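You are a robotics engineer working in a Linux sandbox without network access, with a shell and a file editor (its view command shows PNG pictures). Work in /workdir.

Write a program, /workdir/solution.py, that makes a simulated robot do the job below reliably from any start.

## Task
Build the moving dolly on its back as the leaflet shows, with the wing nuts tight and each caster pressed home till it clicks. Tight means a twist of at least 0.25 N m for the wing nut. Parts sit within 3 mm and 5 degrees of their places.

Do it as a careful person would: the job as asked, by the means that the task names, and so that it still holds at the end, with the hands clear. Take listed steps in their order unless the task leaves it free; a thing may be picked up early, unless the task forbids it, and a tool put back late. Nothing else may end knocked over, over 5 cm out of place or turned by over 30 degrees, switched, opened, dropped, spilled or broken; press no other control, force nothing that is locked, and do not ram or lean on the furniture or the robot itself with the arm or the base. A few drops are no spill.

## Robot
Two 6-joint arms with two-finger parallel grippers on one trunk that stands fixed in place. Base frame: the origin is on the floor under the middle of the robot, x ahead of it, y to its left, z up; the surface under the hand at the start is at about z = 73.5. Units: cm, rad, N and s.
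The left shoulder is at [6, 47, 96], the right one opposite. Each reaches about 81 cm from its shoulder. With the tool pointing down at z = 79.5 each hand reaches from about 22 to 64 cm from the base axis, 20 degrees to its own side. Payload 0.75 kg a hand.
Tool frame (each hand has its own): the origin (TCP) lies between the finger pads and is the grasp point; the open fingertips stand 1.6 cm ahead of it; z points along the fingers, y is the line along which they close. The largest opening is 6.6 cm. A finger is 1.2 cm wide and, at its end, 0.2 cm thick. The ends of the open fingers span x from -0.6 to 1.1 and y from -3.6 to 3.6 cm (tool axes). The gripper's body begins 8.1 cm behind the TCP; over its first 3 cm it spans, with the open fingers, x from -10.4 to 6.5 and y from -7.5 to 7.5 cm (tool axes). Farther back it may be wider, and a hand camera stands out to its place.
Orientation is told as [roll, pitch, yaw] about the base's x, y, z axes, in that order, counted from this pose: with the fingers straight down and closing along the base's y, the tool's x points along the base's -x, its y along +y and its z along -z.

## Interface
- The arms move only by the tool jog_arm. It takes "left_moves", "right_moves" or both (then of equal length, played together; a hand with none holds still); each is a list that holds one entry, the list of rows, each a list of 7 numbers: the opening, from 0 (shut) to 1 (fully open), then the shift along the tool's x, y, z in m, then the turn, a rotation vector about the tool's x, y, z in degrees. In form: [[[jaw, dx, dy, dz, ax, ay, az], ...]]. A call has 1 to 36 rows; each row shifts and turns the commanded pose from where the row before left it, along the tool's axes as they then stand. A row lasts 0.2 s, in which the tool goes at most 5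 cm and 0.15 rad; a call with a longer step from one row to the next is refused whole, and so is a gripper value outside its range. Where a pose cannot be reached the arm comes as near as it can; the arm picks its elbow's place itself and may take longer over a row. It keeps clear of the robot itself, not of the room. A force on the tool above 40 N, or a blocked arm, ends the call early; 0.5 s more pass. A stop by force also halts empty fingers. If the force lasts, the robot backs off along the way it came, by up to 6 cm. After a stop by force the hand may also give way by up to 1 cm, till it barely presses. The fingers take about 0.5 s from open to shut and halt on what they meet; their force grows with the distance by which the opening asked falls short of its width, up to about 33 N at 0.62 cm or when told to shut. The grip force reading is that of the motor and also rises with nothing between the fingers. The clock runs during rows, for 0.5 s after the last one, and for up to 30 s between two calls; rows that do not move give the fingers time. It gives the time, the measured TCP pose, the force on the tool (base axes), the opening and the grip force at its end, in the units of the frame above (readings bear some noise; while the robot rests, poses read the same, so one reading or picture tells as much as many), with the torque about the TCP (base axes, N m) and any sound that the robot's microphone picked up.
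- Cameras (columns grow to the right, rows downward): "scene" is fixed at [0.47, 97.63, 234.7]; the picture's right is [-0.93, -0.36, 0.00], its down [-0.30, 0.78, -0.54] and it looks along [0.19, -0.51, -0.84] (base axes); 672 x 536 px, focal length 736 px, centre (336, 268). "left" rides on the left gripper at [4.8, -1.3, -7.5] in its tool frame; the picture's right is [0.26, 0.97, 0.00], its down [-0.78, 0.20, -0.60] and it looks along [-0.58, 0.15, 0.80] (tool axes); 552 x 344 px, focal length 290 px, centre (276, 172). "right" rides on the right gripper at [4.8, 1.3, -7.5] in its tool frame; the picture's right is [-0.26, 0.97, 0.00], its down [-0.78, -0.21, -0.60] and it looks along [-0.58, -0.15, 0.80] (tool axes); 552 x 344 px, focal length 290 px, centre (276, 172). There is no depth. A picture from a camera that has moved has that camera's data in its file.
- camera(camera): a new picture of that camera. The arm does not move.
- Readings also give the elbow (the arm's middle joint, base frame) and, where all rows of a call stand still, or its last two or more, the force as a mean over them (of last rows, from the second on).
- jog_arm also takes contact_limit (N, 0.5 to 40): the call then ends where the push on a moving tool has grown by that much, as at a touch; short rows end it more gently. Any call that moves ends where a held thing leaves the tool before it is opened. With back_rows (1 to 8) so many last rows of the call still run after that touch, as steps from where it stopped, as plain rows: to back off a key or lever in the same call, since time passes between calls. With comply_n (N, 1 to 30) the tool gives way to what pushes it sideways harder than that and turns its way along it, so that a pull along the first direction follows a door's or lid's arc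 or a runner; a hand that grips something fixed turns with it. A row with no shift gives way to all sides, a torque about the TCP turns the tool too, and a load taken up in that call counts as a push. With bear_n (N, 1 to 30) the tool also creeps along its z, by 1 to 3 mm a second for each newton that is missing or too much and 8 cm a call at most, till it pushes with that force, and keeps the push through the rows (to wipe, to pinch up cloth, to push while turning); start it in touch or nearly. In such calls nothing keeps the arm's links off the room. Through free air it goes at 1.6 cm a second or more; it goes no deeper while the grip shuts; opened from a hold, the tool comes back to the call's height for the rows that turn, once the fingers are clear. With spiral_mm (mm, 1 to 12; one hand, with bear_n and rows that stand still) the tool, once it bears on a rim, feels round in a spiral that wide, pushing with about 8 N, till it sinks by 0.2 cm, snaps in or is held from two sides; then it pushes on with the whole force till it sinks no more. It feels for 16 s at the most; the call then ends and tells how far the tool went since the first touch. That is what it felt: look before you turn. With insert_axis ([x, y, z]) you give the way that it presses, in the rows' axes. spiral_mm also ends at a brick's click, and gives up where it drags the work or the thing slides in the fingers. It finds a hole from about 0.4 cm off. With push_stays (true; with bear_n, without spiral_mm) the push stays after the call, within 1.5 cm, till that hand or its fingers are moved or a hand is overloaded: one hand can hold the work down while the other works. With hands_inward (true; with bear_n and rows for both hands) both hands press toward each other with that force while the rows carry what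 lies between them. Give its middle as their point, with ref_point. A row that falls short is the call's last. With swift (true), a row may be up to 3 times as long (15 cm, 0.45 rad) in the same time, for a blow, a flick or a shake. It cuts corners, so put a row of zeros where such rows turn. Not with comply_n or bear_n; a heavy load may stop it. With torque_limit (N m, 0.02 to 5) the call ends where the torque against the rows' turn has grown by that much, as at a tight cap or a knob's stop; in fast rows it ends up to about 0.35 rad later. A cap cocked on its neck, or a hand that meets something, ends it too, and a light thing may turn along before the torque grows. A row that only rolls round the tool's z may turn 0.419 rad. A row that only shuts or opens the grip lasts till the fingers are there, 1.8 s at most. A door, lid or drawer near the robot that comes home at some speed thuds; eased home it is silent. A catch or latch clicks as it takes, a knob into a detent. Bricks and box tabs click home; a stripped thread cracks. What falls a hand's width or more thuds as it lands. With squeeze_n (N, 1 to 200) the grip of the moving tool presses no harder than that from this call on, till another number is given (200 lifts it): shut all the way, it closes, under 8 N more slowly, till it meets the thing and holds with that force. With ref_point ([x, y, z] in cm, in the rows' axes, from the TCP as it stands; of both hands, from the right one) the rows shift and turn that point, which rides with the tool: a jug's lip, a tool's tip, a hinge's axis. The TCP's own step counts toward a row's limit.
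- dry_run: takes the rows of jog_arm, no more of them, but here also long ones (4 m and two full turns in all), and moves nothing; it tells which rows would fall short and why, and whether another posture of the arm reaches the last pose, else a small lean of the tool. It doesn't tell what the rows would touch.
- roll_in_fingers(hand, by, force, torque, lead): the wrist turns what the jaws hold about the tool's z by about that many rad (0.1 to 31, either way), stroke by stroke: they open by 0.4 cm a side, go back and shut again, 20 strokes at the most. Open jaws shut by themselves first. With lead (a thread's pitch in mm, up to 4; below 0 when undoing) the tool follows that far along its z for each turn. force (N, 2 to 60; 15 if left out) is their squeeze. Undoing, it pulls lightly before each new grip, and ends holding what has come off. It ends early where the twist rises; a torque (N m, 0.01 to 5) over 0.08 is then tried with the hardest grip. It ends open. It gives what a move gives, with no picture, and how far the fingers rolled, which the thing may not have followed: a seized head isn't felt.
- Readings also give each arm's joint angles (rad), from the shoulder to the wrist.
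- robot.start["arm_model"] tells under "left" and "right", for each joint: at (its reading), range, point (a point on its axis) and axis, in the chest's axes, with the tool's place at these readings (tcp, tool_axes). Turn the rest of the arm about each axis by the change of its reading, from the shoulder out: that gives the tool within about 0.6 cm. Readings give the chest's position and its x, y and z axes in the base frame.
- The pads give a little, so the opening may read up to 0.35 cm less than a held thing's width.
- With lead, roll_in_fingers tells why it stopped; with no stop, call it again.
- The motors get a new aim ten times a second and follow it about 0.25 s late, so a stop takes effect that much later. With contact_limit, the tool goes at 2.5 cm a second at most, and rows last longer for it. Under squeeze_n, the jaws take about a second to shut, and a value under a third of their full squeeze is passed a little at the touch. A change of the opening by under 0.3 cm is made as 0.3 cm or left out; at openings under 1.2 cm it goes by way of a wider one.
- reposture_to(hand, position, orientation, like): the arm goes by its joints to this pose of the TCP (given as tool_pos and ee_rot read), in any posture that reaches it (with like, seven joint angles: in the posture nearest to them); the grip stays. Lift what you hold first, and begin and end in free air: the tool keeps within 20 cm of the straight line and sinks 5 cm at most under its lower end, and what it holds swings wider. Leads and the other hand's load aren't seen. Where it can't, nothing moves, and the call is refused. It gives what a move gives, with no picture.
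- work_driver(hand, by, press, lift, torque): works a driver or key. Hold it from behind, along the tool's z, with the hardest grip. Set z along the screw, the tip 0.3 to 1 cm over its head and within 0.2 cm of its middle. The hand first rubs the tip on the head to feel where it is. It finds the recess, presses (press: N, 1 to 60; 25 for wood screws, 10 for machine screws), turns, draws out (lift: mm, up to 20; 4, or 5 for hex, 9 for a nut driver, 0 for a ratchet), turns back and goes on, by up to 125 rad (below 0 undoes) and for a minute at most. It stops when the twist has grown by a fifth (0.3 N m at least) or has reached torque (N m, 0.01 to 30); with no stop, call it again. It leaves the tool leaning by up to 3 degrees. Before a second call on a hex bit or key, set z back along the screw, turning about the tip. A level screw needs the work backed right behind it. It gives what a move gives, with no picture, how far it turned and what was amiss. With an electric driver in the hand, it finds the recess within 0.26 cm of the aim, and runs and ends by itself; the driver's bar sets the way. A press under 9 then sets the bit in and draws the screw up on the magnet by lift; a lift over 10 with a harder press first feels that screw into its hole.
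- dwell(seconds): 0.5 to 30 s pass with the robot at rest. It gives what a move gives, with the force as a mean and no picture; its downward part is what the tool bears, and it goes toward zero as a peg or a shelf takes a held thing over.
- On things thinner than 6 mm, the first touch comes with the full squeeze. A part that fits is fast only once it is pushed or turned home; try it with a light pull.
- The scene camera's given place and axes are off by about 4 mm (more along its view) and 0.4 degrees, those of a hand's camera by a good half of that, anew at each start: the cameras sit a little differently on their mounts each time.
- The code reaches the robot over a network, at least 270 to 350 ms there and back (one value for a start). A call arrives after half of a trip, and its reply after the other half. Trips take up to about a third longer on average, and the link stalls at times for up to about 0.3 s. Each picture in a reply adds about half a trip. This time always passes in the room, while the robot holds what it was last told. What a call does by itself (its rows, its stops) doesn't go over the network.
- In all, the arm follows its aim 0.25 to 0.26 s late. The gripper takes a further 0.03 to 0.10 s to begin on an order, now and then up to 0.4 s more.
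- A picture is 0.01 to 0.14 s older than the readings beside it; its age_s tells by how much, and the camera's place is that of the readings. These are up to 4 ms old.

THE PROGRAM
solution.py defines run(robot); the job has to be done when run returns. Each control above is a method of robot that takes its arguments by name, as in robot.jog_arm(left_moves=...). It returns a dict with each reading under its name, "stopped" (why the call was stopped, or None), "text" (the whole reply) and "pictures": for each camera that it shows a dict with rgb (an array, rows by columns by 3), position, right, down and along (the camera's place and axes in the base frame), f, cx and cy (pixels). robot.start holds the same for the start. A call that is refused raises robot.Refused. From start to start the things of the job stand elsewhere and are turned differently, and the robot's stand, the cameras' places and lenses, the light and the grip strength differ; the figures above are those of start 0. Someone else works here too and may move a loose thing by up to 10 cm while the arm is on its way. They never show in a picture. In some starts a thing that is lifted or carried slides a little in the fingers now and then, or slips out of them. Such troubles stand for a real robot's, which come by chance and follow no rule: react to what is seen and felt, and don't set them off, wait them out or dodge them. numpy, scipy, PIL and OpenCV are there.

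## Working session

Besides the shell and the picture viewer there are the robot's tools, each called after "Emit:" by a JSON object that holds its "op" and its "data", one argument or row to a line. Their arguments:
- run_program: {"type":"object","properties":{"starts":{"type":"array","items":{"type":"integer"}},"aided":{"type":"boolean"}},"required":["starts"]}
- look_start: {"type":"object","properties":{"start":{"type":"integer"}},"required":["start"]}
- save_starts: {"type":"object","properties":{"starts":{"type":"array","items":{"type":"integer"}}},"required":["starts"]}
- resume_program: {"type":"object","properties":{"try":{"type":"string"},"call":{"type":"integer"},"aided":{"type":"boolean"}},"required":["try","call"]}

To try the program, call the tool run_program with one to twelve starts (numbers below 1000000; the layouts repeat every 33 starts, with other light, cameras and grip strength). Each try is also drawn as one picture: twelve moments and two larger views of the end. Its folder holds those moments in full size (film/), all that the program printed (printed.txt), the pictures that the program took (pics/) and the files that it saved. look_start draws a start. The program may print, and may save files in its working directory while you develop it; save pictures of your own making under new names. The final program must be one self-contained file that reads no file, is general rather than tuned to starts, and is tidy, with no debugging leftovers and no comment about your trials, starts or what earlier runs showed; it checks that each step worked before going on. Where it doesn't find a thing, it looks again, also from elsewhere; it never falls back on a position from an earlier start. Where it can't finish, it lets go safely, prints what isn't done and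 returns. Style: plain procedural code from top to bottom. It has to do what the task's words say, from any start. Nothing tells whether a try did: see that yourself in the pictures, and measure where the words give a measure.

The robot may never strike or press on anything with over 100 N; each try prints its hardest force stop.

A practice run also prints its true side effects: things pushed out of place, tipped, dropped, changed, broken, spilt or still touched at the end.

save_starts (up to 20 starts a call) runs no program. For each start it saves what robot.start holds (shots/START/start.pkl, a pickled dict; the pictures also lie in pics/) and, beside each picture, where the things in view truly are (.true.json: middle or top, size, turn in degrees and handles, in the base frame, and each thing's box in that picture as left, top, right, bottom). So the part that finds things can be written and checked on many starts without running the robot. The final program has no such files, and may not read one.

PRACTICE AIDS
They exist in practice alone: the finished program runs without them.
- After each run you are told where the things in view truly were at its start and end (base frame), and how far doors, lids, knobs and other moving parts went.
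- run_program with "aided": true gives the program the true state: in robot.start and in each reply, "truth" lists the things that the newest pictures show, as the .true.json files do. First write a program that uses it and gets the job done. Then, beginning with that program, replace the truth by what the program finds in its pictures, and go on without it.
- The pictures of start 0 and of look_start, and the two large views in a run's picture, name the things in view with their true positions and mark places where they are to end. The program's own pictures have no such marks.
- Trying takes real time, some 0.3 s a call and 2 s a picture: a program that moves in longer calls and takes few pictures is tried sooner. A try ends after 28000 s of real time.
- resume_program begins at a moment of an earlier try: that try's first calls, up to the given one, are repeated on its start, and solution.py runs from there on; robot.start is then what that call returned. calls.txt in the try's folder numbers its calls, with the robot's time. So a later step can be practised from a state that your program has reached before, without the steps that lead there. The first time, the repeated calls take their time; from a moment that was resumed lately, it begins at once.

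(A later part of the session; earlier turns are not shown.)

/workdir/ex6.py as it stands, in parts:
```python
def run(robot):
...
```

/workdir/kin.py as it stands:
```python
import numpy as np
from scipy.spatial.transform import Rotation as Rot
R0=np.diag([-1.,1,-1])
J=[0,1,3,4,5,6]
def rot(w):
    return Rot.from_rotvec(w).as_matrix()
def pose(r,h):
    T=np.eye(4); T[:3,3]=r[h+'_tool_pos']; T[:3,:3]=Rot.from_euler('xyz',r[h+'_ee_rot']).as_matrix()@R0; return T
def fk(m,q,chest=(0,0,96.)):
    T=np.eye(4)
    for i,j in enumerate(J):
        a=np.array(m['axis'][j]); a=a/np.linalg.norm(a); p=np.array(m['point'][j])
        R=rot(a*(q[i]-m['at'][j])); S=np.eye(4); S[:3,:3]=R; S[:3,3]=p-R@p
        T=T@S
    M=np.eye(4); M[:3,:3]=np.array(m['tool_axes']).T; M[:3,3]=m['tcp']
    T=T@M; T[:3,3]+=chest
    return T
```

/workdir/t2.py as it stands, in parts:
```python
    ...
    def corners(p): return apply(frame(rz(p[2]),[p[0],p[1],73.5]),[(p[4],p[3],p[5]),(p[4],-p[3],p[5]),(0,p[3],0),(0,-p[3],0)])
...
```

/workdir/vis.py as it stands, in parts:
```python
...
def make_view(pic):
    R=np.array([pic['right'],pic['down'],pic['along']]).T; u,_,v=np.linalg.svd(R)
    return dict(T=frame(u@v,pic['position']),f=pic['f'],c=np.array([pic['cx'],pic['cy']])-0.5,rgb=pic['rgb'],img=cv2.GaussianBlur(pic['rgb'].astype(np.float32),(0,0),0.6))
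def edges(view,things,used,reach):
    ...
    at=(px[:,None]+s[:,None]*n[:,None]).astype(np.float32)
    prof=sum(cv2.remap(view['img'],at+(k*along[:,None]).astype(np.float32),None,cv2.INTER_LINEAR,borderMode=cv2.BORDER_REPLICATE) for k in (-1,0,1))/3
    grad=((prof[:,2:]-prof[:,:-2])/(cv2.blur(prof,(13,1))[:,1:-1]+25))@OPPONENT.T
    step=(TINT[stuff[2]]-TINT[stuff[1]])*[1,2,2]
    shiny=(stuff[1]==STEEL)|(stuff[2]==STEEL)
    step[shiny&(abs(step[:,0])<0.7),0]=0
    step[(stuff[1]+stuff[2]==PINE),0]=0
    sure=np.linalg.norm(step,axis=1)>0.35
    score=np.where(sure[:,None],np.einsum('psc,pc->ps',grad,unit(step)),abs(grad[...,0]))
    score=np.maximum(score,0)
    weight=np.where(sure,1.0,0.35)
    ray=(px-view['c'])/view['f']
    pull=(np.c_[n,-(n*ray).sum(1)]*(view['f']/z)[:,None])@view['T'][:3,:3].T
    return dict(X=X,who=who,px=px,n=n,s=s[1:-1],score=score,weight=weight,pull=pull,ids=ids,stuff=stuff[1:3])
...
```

View /workdir/v/m.png

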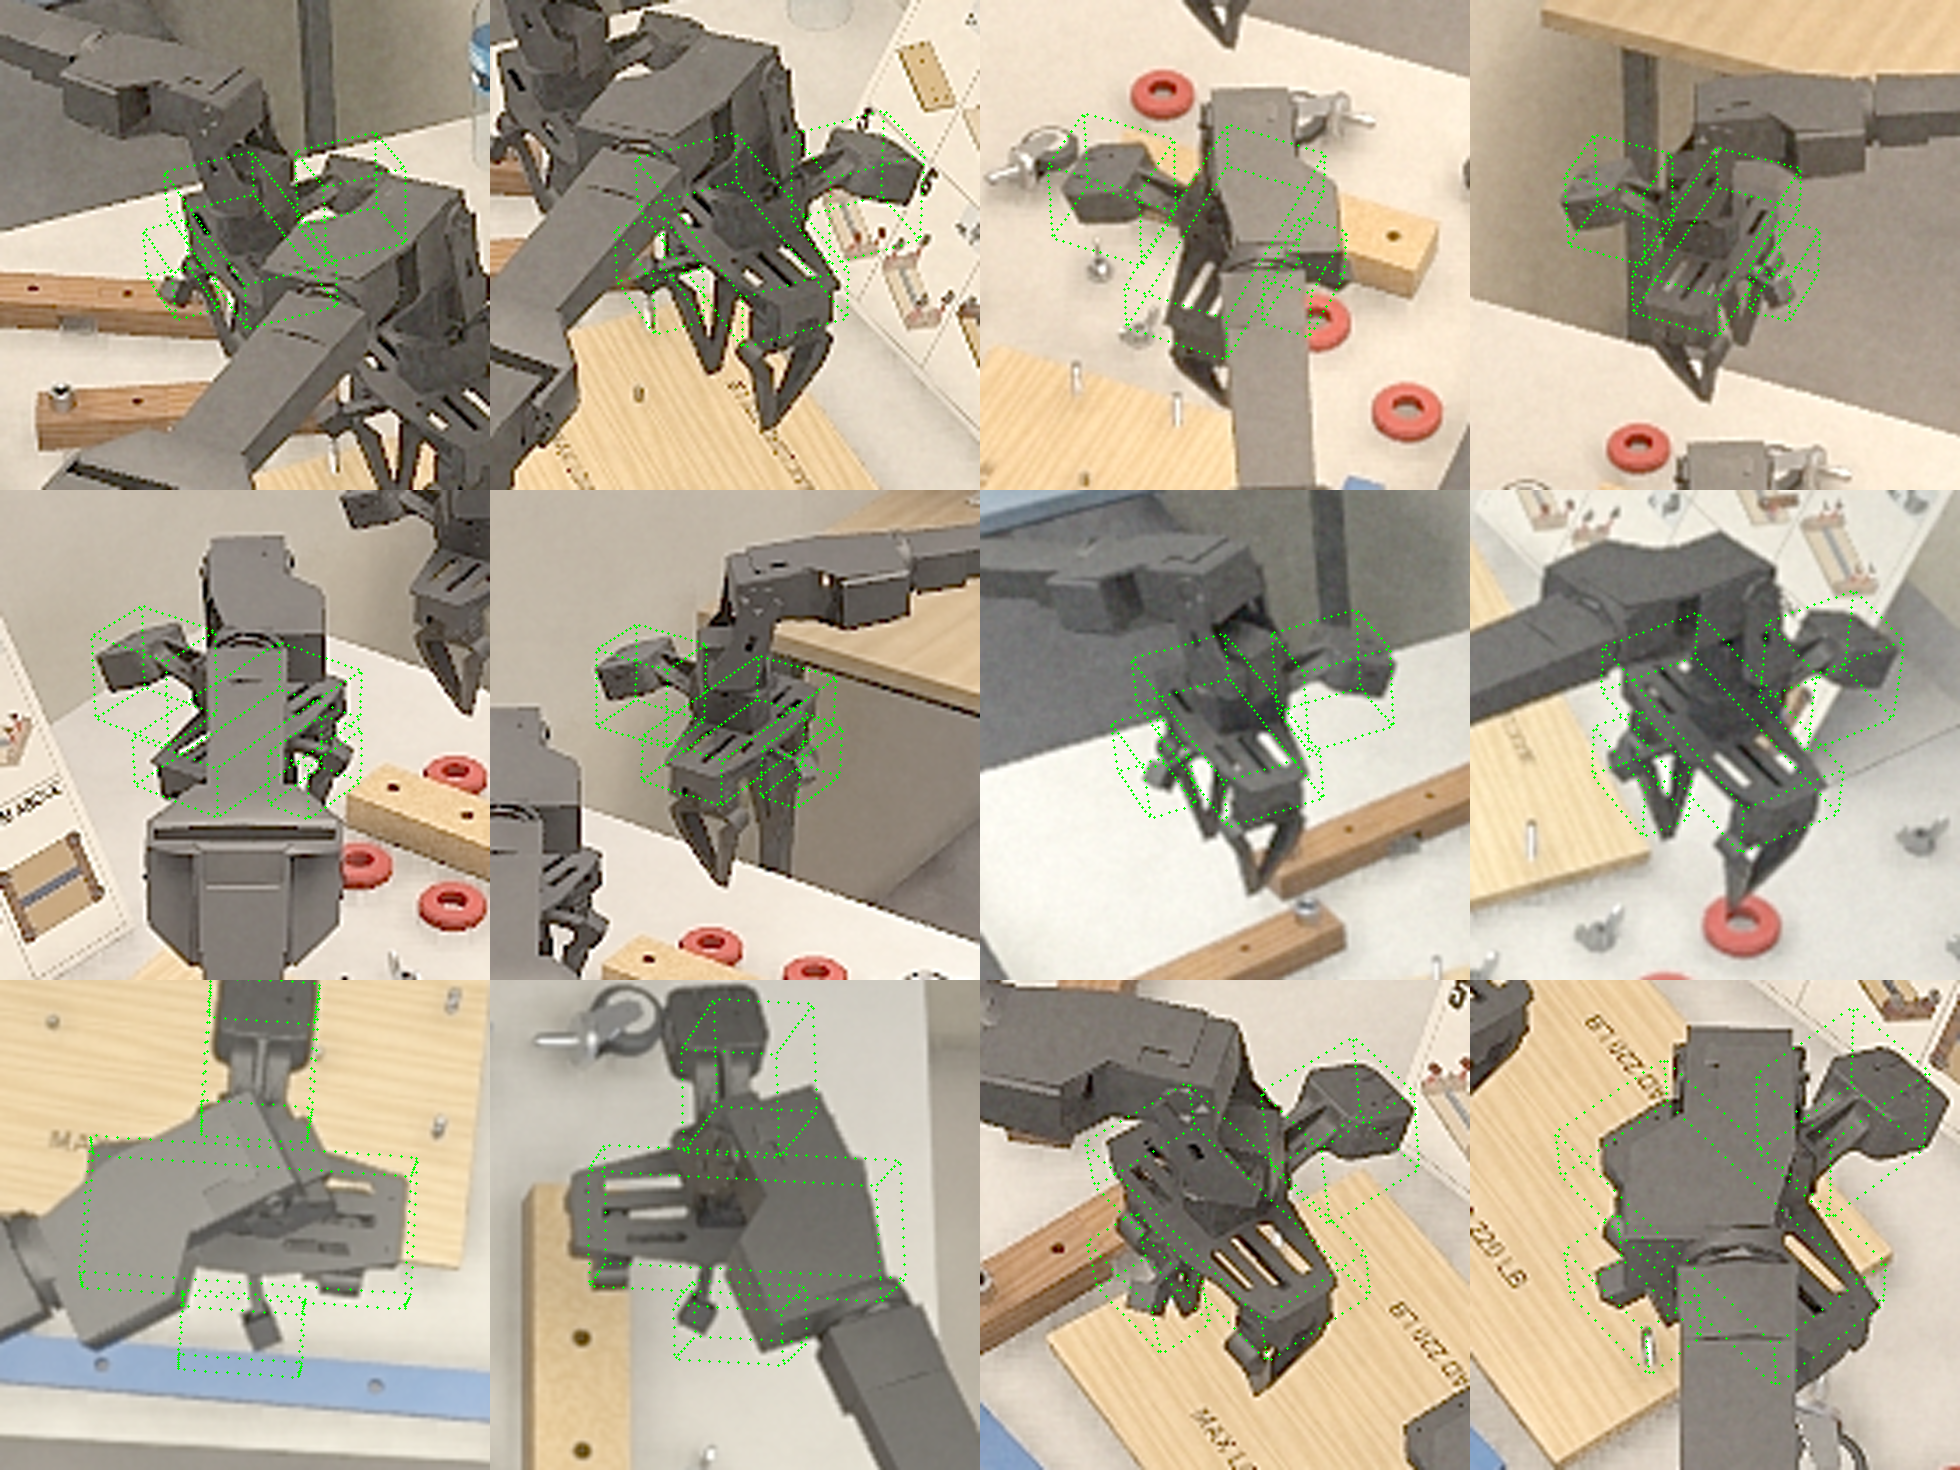

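```bash
mkdir -p /workdir/src /workdir/old && cd /workdir && cat > src/p1_geometry.py <<'E'
"""Builds the moving dolly: spine, two rails, four wing nuts, four bumper rings, four casters.

Lengths are in cm and angles in rad; a pose is a 4 x 4 matrix in the base frame.
"""
import cv2
import numpy as np
from scipy.optimize import least_squares
from scipy.spatial import ConvexHull
from scipy.spatial.transform import Rotation

PI = np.pi
TABLE_Z = 73.5
SIDE = {'left': 1, 'right': -1}
RANDOM = np.random.default_rng(0)
STATE = {}


# ---------------------------------------------------------------- poses

def unit(v):
    return v / np.maximum(np.linalg.norm(v, axis=-1, keepdims=True), 1e-9)


def shift(x=0.0, y=0.0, z=0.0):
    x, y, z = np.broadcast_arrays(x, y, z)
    T = np.tile(np.eye(4), x.shape + (1, 1))
    T[..., 0, 3], T[..., 1, 3], T[..., 2, 3] = x, y, z
    return T


def spin(i, j, angle):
    T = np.tile(np.eye(4), np.shape(angle) + (1, 1))
    T[..., i, i] = T[..., j, j] = np.cos(angle)
    T[..., j, i], T[..., i, j] = np.sin(angle), -np.sin(angle)
    return T


def rx(angle):
    return spin(1, 2, angle)


def ry(angle):
    return spin(2, 0, angle)


def rz(angle):
    return spin(0, 1, angle)


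def frame(R, place):
    T = np.eye(4)
    T[:3, :3], T[:3, 3] = R, place
    return T


def inv(T):
    out = np.array(T, float)
    out[..., :3, :3] = np.swapaxes(T[..., :3, :3], -1, -2)
    out[..., :3, 3] = -(out[..., :3, :3] @ T[..., :3, 3:])[..., 0]
    return out


def apply(T, points):
    points = np.asarray(points, float)
    moved = points @ np.swapaxes(T[..., :3, :3], -1, -2)
    return moved + (T[..., :3, 3] if points.ndim == 1 else T[..., None, :3, 3])


def motion(six):
    """The pose for a shift and a rotation vector."""
    return frame(Rotation.from_rotvec(six[3:]).as_matrix(), six[:3])


def six_of(T):
    return np.concatenate([T[..., :3, 3], Rotation.from_matrix(T[..., :3, :3]).as_rotvec()], axis=-1)


def level_at(T):
    """The base's axes at the place of T."""
    return shift(*T[:3, 3])


def yaw_of(T):
    return np.arctan2(T[1, 0], T[0, 0])


def lean_of(T):
    return np.arccos(np.clip(T[..., 2, 2], -1, 1))


def apart(A, B):
    return np.linalg.norm(A[..., :3, 3] - B[..., :3, 3], axis=-1)


def line(A, B, step):
    """Poses from A (left out) to B, at most step apart."""
    six = six_of(inv(A) @ B)
    n = int(max(np.linalg.norm(six[:3]) / step, np.linalg.norm(six[3:]) / 0.08)) + 1
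    return np.array([A @ motion(six * k / n) for k in range(1, n + 1)])


# ---------------------------------------------------------------- the arms' kinematics

DOWN = ry(PI)
UPPER_ARM, FOREARM, HAND = (5.95, 0, 30), 30, 19.98
JOINT_LOW = np.array([-2.0, -1.5, 0.44, -1.9, 0.25, -2.98])
JOINT_HIGH = np.array([2.0, 1.19, 2.85, 1.9, 2.12, 2.98])


def forward(hand, q):
    """The tool's pose as the motors tell it."""
    s, q = -SIDE[hand], np.moveaxis(np.asarray(q), -1, 0)
    return (shift(6, 47 * SIDE[hand], 96) @ rz(s * q[0]) @ ry(q[1]) @ shift(*UPPER_ARM) @ ry(q[2]) @ shift(z=FOREARM)
            @ rz(s * q[3]) @ ry(q[4]) @ rz(s * q[5]) @ shift(z=HAND))


def inverse(hand, T):
    """Joint angles with the elbow up and the wrist bent down; out of reach, the elbow comes out straight."""
    s = -SIDE[hand]
    wrist = T[..., :3, 3] - HAND * T[..., :3, 2] - [6, 47 * SIDE[hand], 96]
    waist, out, up = np.arctan2(wrist[..., 1], wrist[..., 0]), np.hypot(wrist[..., 0], wrist[..., 1]), wrist[..., 2]
    upper, crook = np.linalg.norm(UPPER_ARM), np.arctan2(UPPER_ARM[0], UPPER_ARM[2])
    bend = np.arccos(np.clip((out ** 2 + up ** 2 - upper ** 2 - FOREARM ** 2) / (2 * upper * FOREARM), -1, 1))
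    shoulder = np.arctan2(out, up) - np.arctan2(FOREARM * np.sin(bend), upper + FOREARM * np.cos(bend)) - crook
    M = ry(-shoulder - bend - crook) @ rz(-waist) @ T
    return np.stack([s * waist, shoulder, bend + crook, s * np.arctan2(M[..., 1, 2], M[..., 0, 2]), lean_of(M),
                     s * np.arctan2(M[..., 2, 1], -M[..., 2, 0])], axis=-1)


def tool_at(hand, q, errors=None):
    """The tool's true pose. The errors are: joint zeros (6), the arm's foot (3), the tool on its flange (6)."""
    errors = STATE[hand]['errors'] if errors is None else errors
    return shift(*errors[6:9]) @ forward(hand, q + errors[:6]) @ motion(errors[9:])


def joints_for(hand, T):
    errors = STATE[hand]['errors']
    return inverse(hand, shift(*-errors[6:9]) @ T @ inv(motion(errors[9:]))) - errors[:6]


def in_range(q):
    return ((q > JOINT_LOW) & (q < JOINT_HIGH)).all(axis=-1)


def tool_of(hand):
    return tool_at(hand, STATE[hand]['q'])
E
cat > src/p2_shapes.py <<'E'


# ---------------------------------------------------------------- the shapes of things, as convex solids

TABLE, PINE, TEAK, BLUE, RED, STEEL, TYRE, HUB, HOLE, FINGER, PEG = range(11)
# Each material against the table: log brightness, red over green, green over blue.
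TINT = np.array([[0, 0, 0], [-.15, .17, .38], [-.75, .38, .42], [-.5, -.5, -.5], [-.8, 1.0, -.05], [-.25, -.03, -.05],
                 [-1.1, -.05, -.08], [-.1, 0, 0], [-1.7, .3, .1], [-1.6, 0, 0], [-.5, .15, .25]])
NO_POINTS = np.zeros((0, 3))
ON_EDGE = rx(PI / 2)

DECK_TOP, STUD_X, STUD_Y, STUD_TOP, PEG_X, PEG_TOP = 1.74, 16.65, 4.2, 5.15, 8.52, 2.98
RAIL_TOP, BOSS_Y, BOSS_TOP = 2.67, 10.32, 4.1
WHEEL, STEM = (1.43, 0, 3.6), 2.87
STAND_TOP, STAND_HOLES = 3.4, (-11.15, -3.7, 3.7, 11.15)


def solid(corners, stuff, points=NO_POINTS, ways=NO_POINTS, cone=None):
    """A convex body, with points on its edges and the ways these edges run."""
    planes = ConvexHull(corners).equations
    planes = planes[np.unique(planes.round(4), axis=0, return_index=True)[1]]
    mid = (corners.min(0) + corners.max(0)) / 2
    return dict(corners=corners, planes=planes, stuff=stuff, mid=mid, size=np.linalg.norm(corners - mid, axis=1).max(),
                points=points, ways=ways, cone=cone)


def loft(lower, upper, stuff, T=np.eye(4), gap=0.4):
    lower, upper = apply(T, lower), apply(T, upper)
    points, ways = [], []
    for a, b in [*zip(lower, np.roll(lower, 1, 0)), *zip(upper, np.roll(upper, 1, 0)), *zip(lower, upper)]:
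        n = max(1, round(np.linalg.norm(b - a) / gap))
        points += [a + (b - a) * (k + 0.5) / n for k in range(n)]
        ways += [unit(b - a)] * n
    return [solid(np.vstack([lower, upper]), stuff, np.array(points), np.array(ways))]


def prism(corners, z0, z1, stuff, T=np.eye(4), gap=0.4):
    return loft([(*p, z0) for p in corners], [(*p, z1) for p in corners], stuff, T, gap)


def block(x0, x1, y0, y1, z0, z1, stuff, gap=0.5):
    return prism([(x0, y0), (x1, y0), (x1, y1), (x0, y1)], z0, z1, stuff, gap=gap)


def turned(profile, stuff, T=np.eye(4), n=24):
    """A body of revolution from its (radius, height) profile."""
    around = T @ rz(np.arange(n) * 2 * PI / n)
    solids = []
    for k, ((r0, z0), (r1, z1)) in enumerate(zip(profile, profile[1:])):
        rims = np.vstack([apply(around, [r0, 0, z0]), apply(around, [r1, 0, z1])])
        first = n if k or z1 - z0 < 0.03 else 0
        solids.append(solid(rims, stuff, rims[first:], np.tile(around[:, :3, 1], (2, 1))[first:],
                            (T, r0, z0, r1, z1) if z1 - z0 > 0.1 else None))
    return solids


def spot(x, y, z, radius, stuff=HOLE, n=16):
    return turned([(radius, z - 0.01), (radius, z + 0.01)], stuff, shift(x, y), n)


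def deck_shape():
    shape = block(-19, 19, -12.5, 12.5, 0, DECK_TOP, PINE, 0.8)
    for x in (-1, 1):
        shape += turned([(0.365, DECK_TOP), (0.365, PEG_TOP - 0.3), (0.28, PEG_TOP)], PEG, shift(x * PEG_X), 12)
        for y in (-1, 1):
            shape += turned([(0.33, DECK_TOP), (0.33, STUD_TOP)], STEEL, shift(x * STUD_X, y * STUD_Y), 12)
    return shape


def spine_shape():
    shape = block(-18.8, 18.8, -1.5, 1.5, -0.8, 0.8, BLUE)
    return shape + [s for x in (-PEG_X, PEG_X) for z in (-0.8, 0.8) for s in spot(x, 0, z, 0.4)]


def rail_shape():
    shape = (block(-2.28, 2.28, -1.73, 1.73, 1.6, RAIL_TOP, TEAK) + block(-2.28, 2.28, 1.73, 12.5, 0, RAIL_TOP, TEAK)
             + block(-2.28, 2.28, -12.5, -1.73, 0, RAIL_TOP, TEAK))
    for y in (-1, 1):
        shape += spot(0, y * STUD_Y, RAIL_TOP, 0.4)
        shape += turned([(1.1, RAIL_TOP), (1.1, BOSS_TOP - 0.02)], TEAK, shift(0, y * BOSS_Y))
        shape += spot(0, y * BOSS_Y, BOSS_TOP - 0.01, 1.1, STEEL, 24) + spot(0, y * BOSS_Y, BOSS_TOP, 0.52)
    return shape


def nut_shape():
    shape = turned([(1.21, 0), (1.21, 0.2)], STEEL) + turned([(0.85, 0.2), (0.76, 1.19)], STEEL, n=20)
    wing = np.array([(0.7, 0.15), (1.93, 0.97), (2.12, 2.07), (1.72, 2.51), (1.2, 2.3), (0.65, 1.19)])
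    for side in (-1, 1):
        shape += prism(wing * [side, 1], -0.17, 0.17, STEEL, ON_EDGE, 0.25)
    return shape + spot(0, 0, 1.19, 0.41) + spot(0, 0, 0, 0.41)


def ring_shape(n=24):
    wall = [(1.19, 0, -0.7), (2.5, 0, -0.7), (2.78, 0, -0.42), (2.78, 0, 0.42), (2.5, 0, 0.7), (1.19, 0, 0.7)]
    shape = []
    for k in range(n):
        here, there = rz(k * 2 * PI / n), rz((k + 1) * 2 * PI / n)
        shape.append(solid(np.vstack([apply(here, wall), apply(there, wall)]), RED, apply(here, wall),
                           np.tile(here[:3, 1], (len(wall), 1))))
    return shape


def caster_shape():
    axle = shift(*WHEEL) @ ON_EDGE
    shape = turned([(2.1, -0.95), (2.49, -0.58), (2.49, 0.58), (2.1, 0.95)], TYRE, axle, 40)
    shape += turned([(1.62, -0.97), (1.62, 0.97)], HUB, axle, 32)
    shape += turned([(0.3, -STEM), (0.47, 0.3 - STEM), (0.47, 0)], STEEL, n=12)
    shape += turned([(1.68, 0), (1.8, 0.12), (1.8, 0.67), (1.68, 0.79)], STEEL)
    fork = [(-1.22, 0.79), (1.38, 0.79), (2.21, 3.51), (1.9, 4.31), (0.92, 4.28)]
    for side in (-1, 1):
        shape += prism(fork, side * 1.11, side * 1.29, STEEL, ON_EDGE, 0.3)
    return shape


def stand_shape():
    return block(-3, 3, -14, 14, 0, STAND_TOP, PINE, 0.7) + [s for y in STAND_HOLES for s in spot(0, y, STAND_TOP, 0.55)]


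def finger_shape(side):
    mirror = np.array([1, side, 1])
    tip = np.array([(-0.19, 0, 1.59), (0.78, 0, 1.59), (0.78, 0.2, 1.59), (-0.19, 0.2, 1.59)])
    root = np.array([(-2.31, 0.58, -4.3), (1.98, 0.58, -4.3), (1.98, 2.78, -4.3), (-2.31, 2.78, -4.3)])
    shape = loft(root * mirror, tip * mirror, FINGER, gap=0.15)
    for profile in (((-2.31, -4.3), (2.3, -4.3), (-1.5, -8), (1, -8)),
                    ((2.3, -4.2), (3.1, -4.8), (3.35, -5.3), (3.25, -5.9), (2.7, -6.4), (1, -8), (0, -5))):
        shape.append(solid(np.array([(x, y, z) for x, z in profile for y in (0.7, 2.5)]) * mirror, FINGER))
    return shape


SHAPES = dict(deck=deck_shape(), spine=spine_shape(), rail=rail_shape(), nut=nut_shape(), ring=ring_shape(),
              caster=caster_shape(), stand=stand_shape(), finger=finger_shape(1), thumb=finger_shape(-1))
CORNERS = {kind: np.vstack([s['corners'] for s in shape]) for kind, shape in SHAPES.items()}
RADIUS = {kind: np.linalg.norm(corners, axis=1).max() for kind, corners in CORNERS.items()}


def new_thing(kind, T):
    return dict(kind=kind, T=T, seat=None, held=None)


def fingers_at(tool, width):
    return [new_thing('finger', tool @ shift(0, width / 2)), new_thing('thumb', tool @ shift(0, -width / 2))]


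def without(things, *gone):
    return [t for t in things if not any(t is g for g in gone)]
E
cat > src/p3_vision.py <<'E'


# ---------------------------------------------------------------- fitting shapes to the edges in pictures

OPPONENT = np.array([[.33, .34, .33], [2, -2, 0], [0, 2, -2.]])


def square(R):
    u, _, v = np.linalg.svd(R)
    return u @ v


def view_of(picture):
    axes = np.array([picture['right'], picture['down'], picture['along']]).T
    return dict(T=frame(square(axes), picture['position']), f=picture['f'], fingers=[],
                centre=np.array([picture['cx'], picture['cy']]) - 0.5, rgb=picture['rgb'],
                image=cv2.GaussianBlur(picture['rgb'].astype(np.float32), (0, 0), 0.6))


def project(view, points):
    p = apply(inv(view['T']), points)
    return p[..., :2] / np.maximum(p[..., 2:], 1e-3) * view['f'] + view['centre']


def rays_of(view, pixels):
    flat = (np.asarray(pixels, float) - view['centre']) / view['f']
    return unit(np.concatenate([flat, np.ones(flat.shape[:-1] + (1,))], axis=-1)) @ view['T'][:3, :3].T


def aimed_at(rays, mid, size):
    return np.flatnonzero(rays @ mid > np.sqrt(mid @ mid - size ** 2)) if mid @ mid > size ** 2 else np.arange(len(rays))


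def cast(eye, rays, things):
    """For each ray the depth, material, face normal and number of the thing that it meets first."""
    depth, stuff = np.full(len(rays), 1e4), np.full(len(rays), TABLE)
    face, owner = np.zeros((len(rays), 3)), np.full(len(rays), -1)
    for k, thing in enumerate(things):
        near = aimed_at(rays, thing['T'][:3, 3] - eye, RADIUS[thing['kind']])
        origin, ways = apply(inv(thing['T']), eye), rays[near] @ thing['T'][:3, :3]
        for s in SHAPES[thing['kind']] if len(near) else []:
            some = aimed_at(ways, s['mid'] - origin, s['size'])
            if not len(some):
                continue
            slope = ways[some] @ s['planes'][:, :3].T + 1e-12
            at = -(s['planes'][:, :3] @ origin + s['planes'][:, 3]) / slope
            entries = np.where(slope < 0, at, -1e9)
            first, entry, some = entries.argmax(1), entries.max(1), near[some]
            hit = (entry < np.where(slope > 0, at, 1e9).min(1)) & (entry > 0) & (entry < depth[some])
            some = some[hit]
            depth[some], stuff[some], owner[some] = entry[hit], s['stuff'], k
            face[some] = s['planes'][first[hit], :3] @ thing['T'][:3, :3].T
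    return depth, stuff, face, owner


def outline(thing, eye):
    """Points on a thing's edges and on the limbs of its round bodies, with the ways these run."""
    points, ways = [], []
    for s in SHAPES[thing['kind']]:
        points.append(s['points'])
        ways.append(s['ways'])
        if s['cone']:
            T, r0, z0, r1, z1 = s['cone']
            x, y, z = apply(inv(thing['T'] @ T), eye)
            half = np.arccos(np.clip((r0 + (r1 - r0) * (z - z0) / (z1 - z0)) / np.hypot(x, y), -1, 1))
            n = max(1, round((z1 - z0) / 0.25))
            for a in np.arctan2(y, x) + np.array([half, -half]) if 0 < half < PI else []:
                low, high = apply(T, [[r0 * np.cos(a), r0 * np.sin(a), z0], [r1 * np.cos(a), r1 * np.sin(a), z1]])
                points.append(low + (high - low) * (np.arange(n)[:, None] + 0.5) / n)
                ways.append(np.tile(unit(high - low), (n, 1)))
    return apply(thing['T'], np.vstack(points)), np.vstack(ways) @ thing['T'][:3, :3].T


def edges(view, used, others, reach):
    """The visible edge points of the used things, and how well the picture shows such an edge across each."""
    eye, (height, width) = view['T'][:3, 3], view['image'].shape[:2]
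    things = used + without(others + view['fingers'], *used)
    lines = [outline(thing, eye) for thing in used]
    who = np.concatenate([np.full(len(points), k) for k, (points, _) in enumerate(lines)])
    points, ways = np.vstack([p for p, _ in lines]), np.vstack([w for _, w in lines])
    pixels, depth = project(view, points), (points - eye) @ view['T'][:3, 2]
    along = project(view, points + 0.01 * ways) - pixels
    ok = (depth > 1) & (pixels > 3).all(1) & (pixels < [width - 4, height - 4]).all(1) & (abs(along).sum(1) > 1e-4)
    points, who, pixels, along, depth = points[ok], who[ok], pixels[ok], unit(along[ok]), depth[ok]
    across = along @ [[0, 1], [-1, 0]]
    probes = np.vstack([pixels + k * across for k in (0, -1.1, 1.1, -4, 4)])
    far, stuff, face, owner = (a.reshape(5, len(points), *a.shape[1:]) for a in cast(eye, rays_of(view, probes), things))
    fingers = used[0]['kind'] == 'finger'
    crease = ((face[1] * face[2]).sum(1) < 0.75) | (abs(far[1] - far[2]) > 0.6 + 0.02 * depth)
    ok = (far[0] > np.linalg.norm(points - eye, axis=1) - 0.12) & ((owner[1] == who) | (owner[2] == who))
    ok &= (stuff[1] != stuff[2]) if fingers else ((stuff[1] != stuff[2]) | crease) & (stuff != FINGER).all(0)
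    if not ok.any():
        return None
    points, who, pixels, along, depth, across = (a[ok] for a in (points, who, pixels, along, depth, across))
    before, after = stuff[1, ok], stuff[2, ok]
    track = pixels[:, None] + np.arange(-reach - 1, reach + 1.01, 0.5)[:, None] * across[:, None]
    profile = sum(cv2.remap(view['image'], (track + k * along[:, None]).astype(np.float32), None, cv2.INTER_LINEAR,
                            borderMode=cv2.BORDER_REPLICATE) for k in (-1, 0, 1)) / 3
    slope = (profile[:, 2:] - profile[:, :-2]) / (cv2.blur(profile, (13, 1))[:, 1:-1] + 25) @ OPPONENT.T
    step = (TINT[after] - TINT[before]) * [1, 2, 2]
    step[((before == STEEL) | (after == STEEL)) & (abs(step[:, 0]) < 0.7) | (before + after == TABLE + PINE), 0] = 0
    sure = np.linalg.norm(step, axis=1) > 0.35
    score = np.where(sure[:, None], np.einsum('psc,pc->ps', slope, unit(step)), abs(slope[..., 0])).clip(0)
    pull = np.c_[across, -(across * (pixels - view['centre'])).sum(1) / view['f']] * (view['f'] / depth)[:, None]
    return dict(points=points, who=who, pixels=pixels, score=score, weight=np.where(sure, 1.0, 0.35),
                pull=pull @ view['T'][:3, :3].T)


def ridges(score, offsets, near, width):
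    """For each edge point the best ridge of its score near a given offset: where it lies and how clear it is."""
    mid = score[:, 1:-1]
    strength = mid / (mid + 0.06) * (mid >= score[:, :-2]) * (mid > score[:, 2:])
    j = (np.sqrt(mid) * strength * np.exp(-0.5 * ((offsets[1:-1] - near[:, None]) / width) ** 2)).argmax(1)
    i = np.arange(len(j))
    a, b, c = score[i, j], score[i, j + 1], score[i, j + 2]
    return offsets[j + 1] + 0.25 * (a - c) / np.minimum(a - 2 * b + c, -1e-9) * (strength[i, j] > 0), strength[i, j]


def rough_step(found, A, moved, reach):
    """A random search for the motion that lays the most edge points on edges of the picture."""
    soft = found['score'] / (found['score'] + 0.12) * found['weight'][:, None]
    pool, spread = np.zeros((1, A.shape[1])), 1.0
    for blur in (reach / 5, reach / 8, reach / 12, reach / 20):
        field = cv2.GaussianBlur(cv2.dilate(soft, np.ones((1, 2 * int(blur) + 1))), (0, 1), max(blur, 1.5))
        field[:, [0, -1]] = 0
        tries = np.vstack([pool, pool[RANDOM.integers(len(pool), size=1000)] + spread * RANDOM.normal(size=(1000, A.shape[1]))])
        at = np.clip(((tries @ A.T + reach + 0.5) * 2 + 0.5).astype(int), 0, field.shape[1] - 1)
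        value = field[np.arange(len(A)), at].mean(1) - 0.002 * ((tries + moved) ** 2).sum(1)
        pool, spread = tries[np.argsort(-value)[:20]], spread * 0.4
    return pool[0]


def fit(views, used, others, freedoms, reaches=(8, 4, 2.5)):
    """Moves the used things till their edges lie on those in the views.

    A freedom is (things that move together, frame of that motion, spread of its six parts). Each used thing gets
    its 'match' (the share of its visible edge that is found) and 'seen' (how much edge is visible).
    Returns the covariance of the motions, or None where too little is in view."""
    spread = np.concatenate([f[2] for f in freedoms])
    moved = np.zeros(len(spread))
    for thing in used:
        thing.update(match=0.0, seen=0.0)
    for reach in reaches:
        found = [e for e in (edges(view, used, others, reach) for view in views) if e]
        if sum(len(e['who']) for e in found) < 8:
            return None
        found = {key: np.concatenate([e[key] for e in found]) for key in found[0]}
        columns = []
        for members, P, _ in freedoms:
            moves = np.array([any(thing is m for m in members) for thing in used])[found['who'], None]
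            columns += [moves * found['pull'] @ P[:3, :3],
                        moves * np.cross(found['points'] - P[:3, 3], found['pull']) @ P[:3, :3]]
        A, offsets = np.hstack(columns) * spread, np.arange(-reach - 0.5, reach + 0.51, 0.5)
        x, width = np.zeros(len(spread)), reach / 2
        if reach > 12:
            x, width = rough_step(found, A, moved, reach), max(reach / 8, 1.5)
        for _ in range(6):
            at, strength = ridges(found['score'], offsets, A @ x, width)
            trust = found['weight'] * strength / (1 + ((at - A @ x) / (0.6 * width)) ** 2) ** 2 / max(width, 1) ** 2
            stiffness = (A.T * trust) @ A + np.eye(len(x))
            x, width = np.linalg.solve(stiffness, (A.T * trust) @ at - moved), max(width * 0.75, 0.8)
        moved += x
        for (members, P, _), six in zip(freedoms, (x * spread).reshape(-1, 6)):
            for thing in members:
                thing['T'] = P @ motion(six) @ inv(P) @ thing['T']
    good = (abs(at - A @ x) < 1.2) & (strength > 0.35)
    for k, thing in enumerate(used):
        weight = found['weight'] * (found['who'] == k)
        thing.update(seen=weight.sum(), match=(weight * good).sum() / max(weight.sum(), 1e-6))
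    STATE['drawn'] = dict(pixels=found['pixels'], good=good)  # DEV
    return np.linalg.inv(stiffness) * np.outer(spread, spread)
E
mv c*.py c*.pkl ex*.py kin.py t[1-5].py old/; ls
```

```text
base.py
mont.py
old
pics
runs
shapes.py
shots
solution.py
src
start0
truth.py
v
vis.py
```

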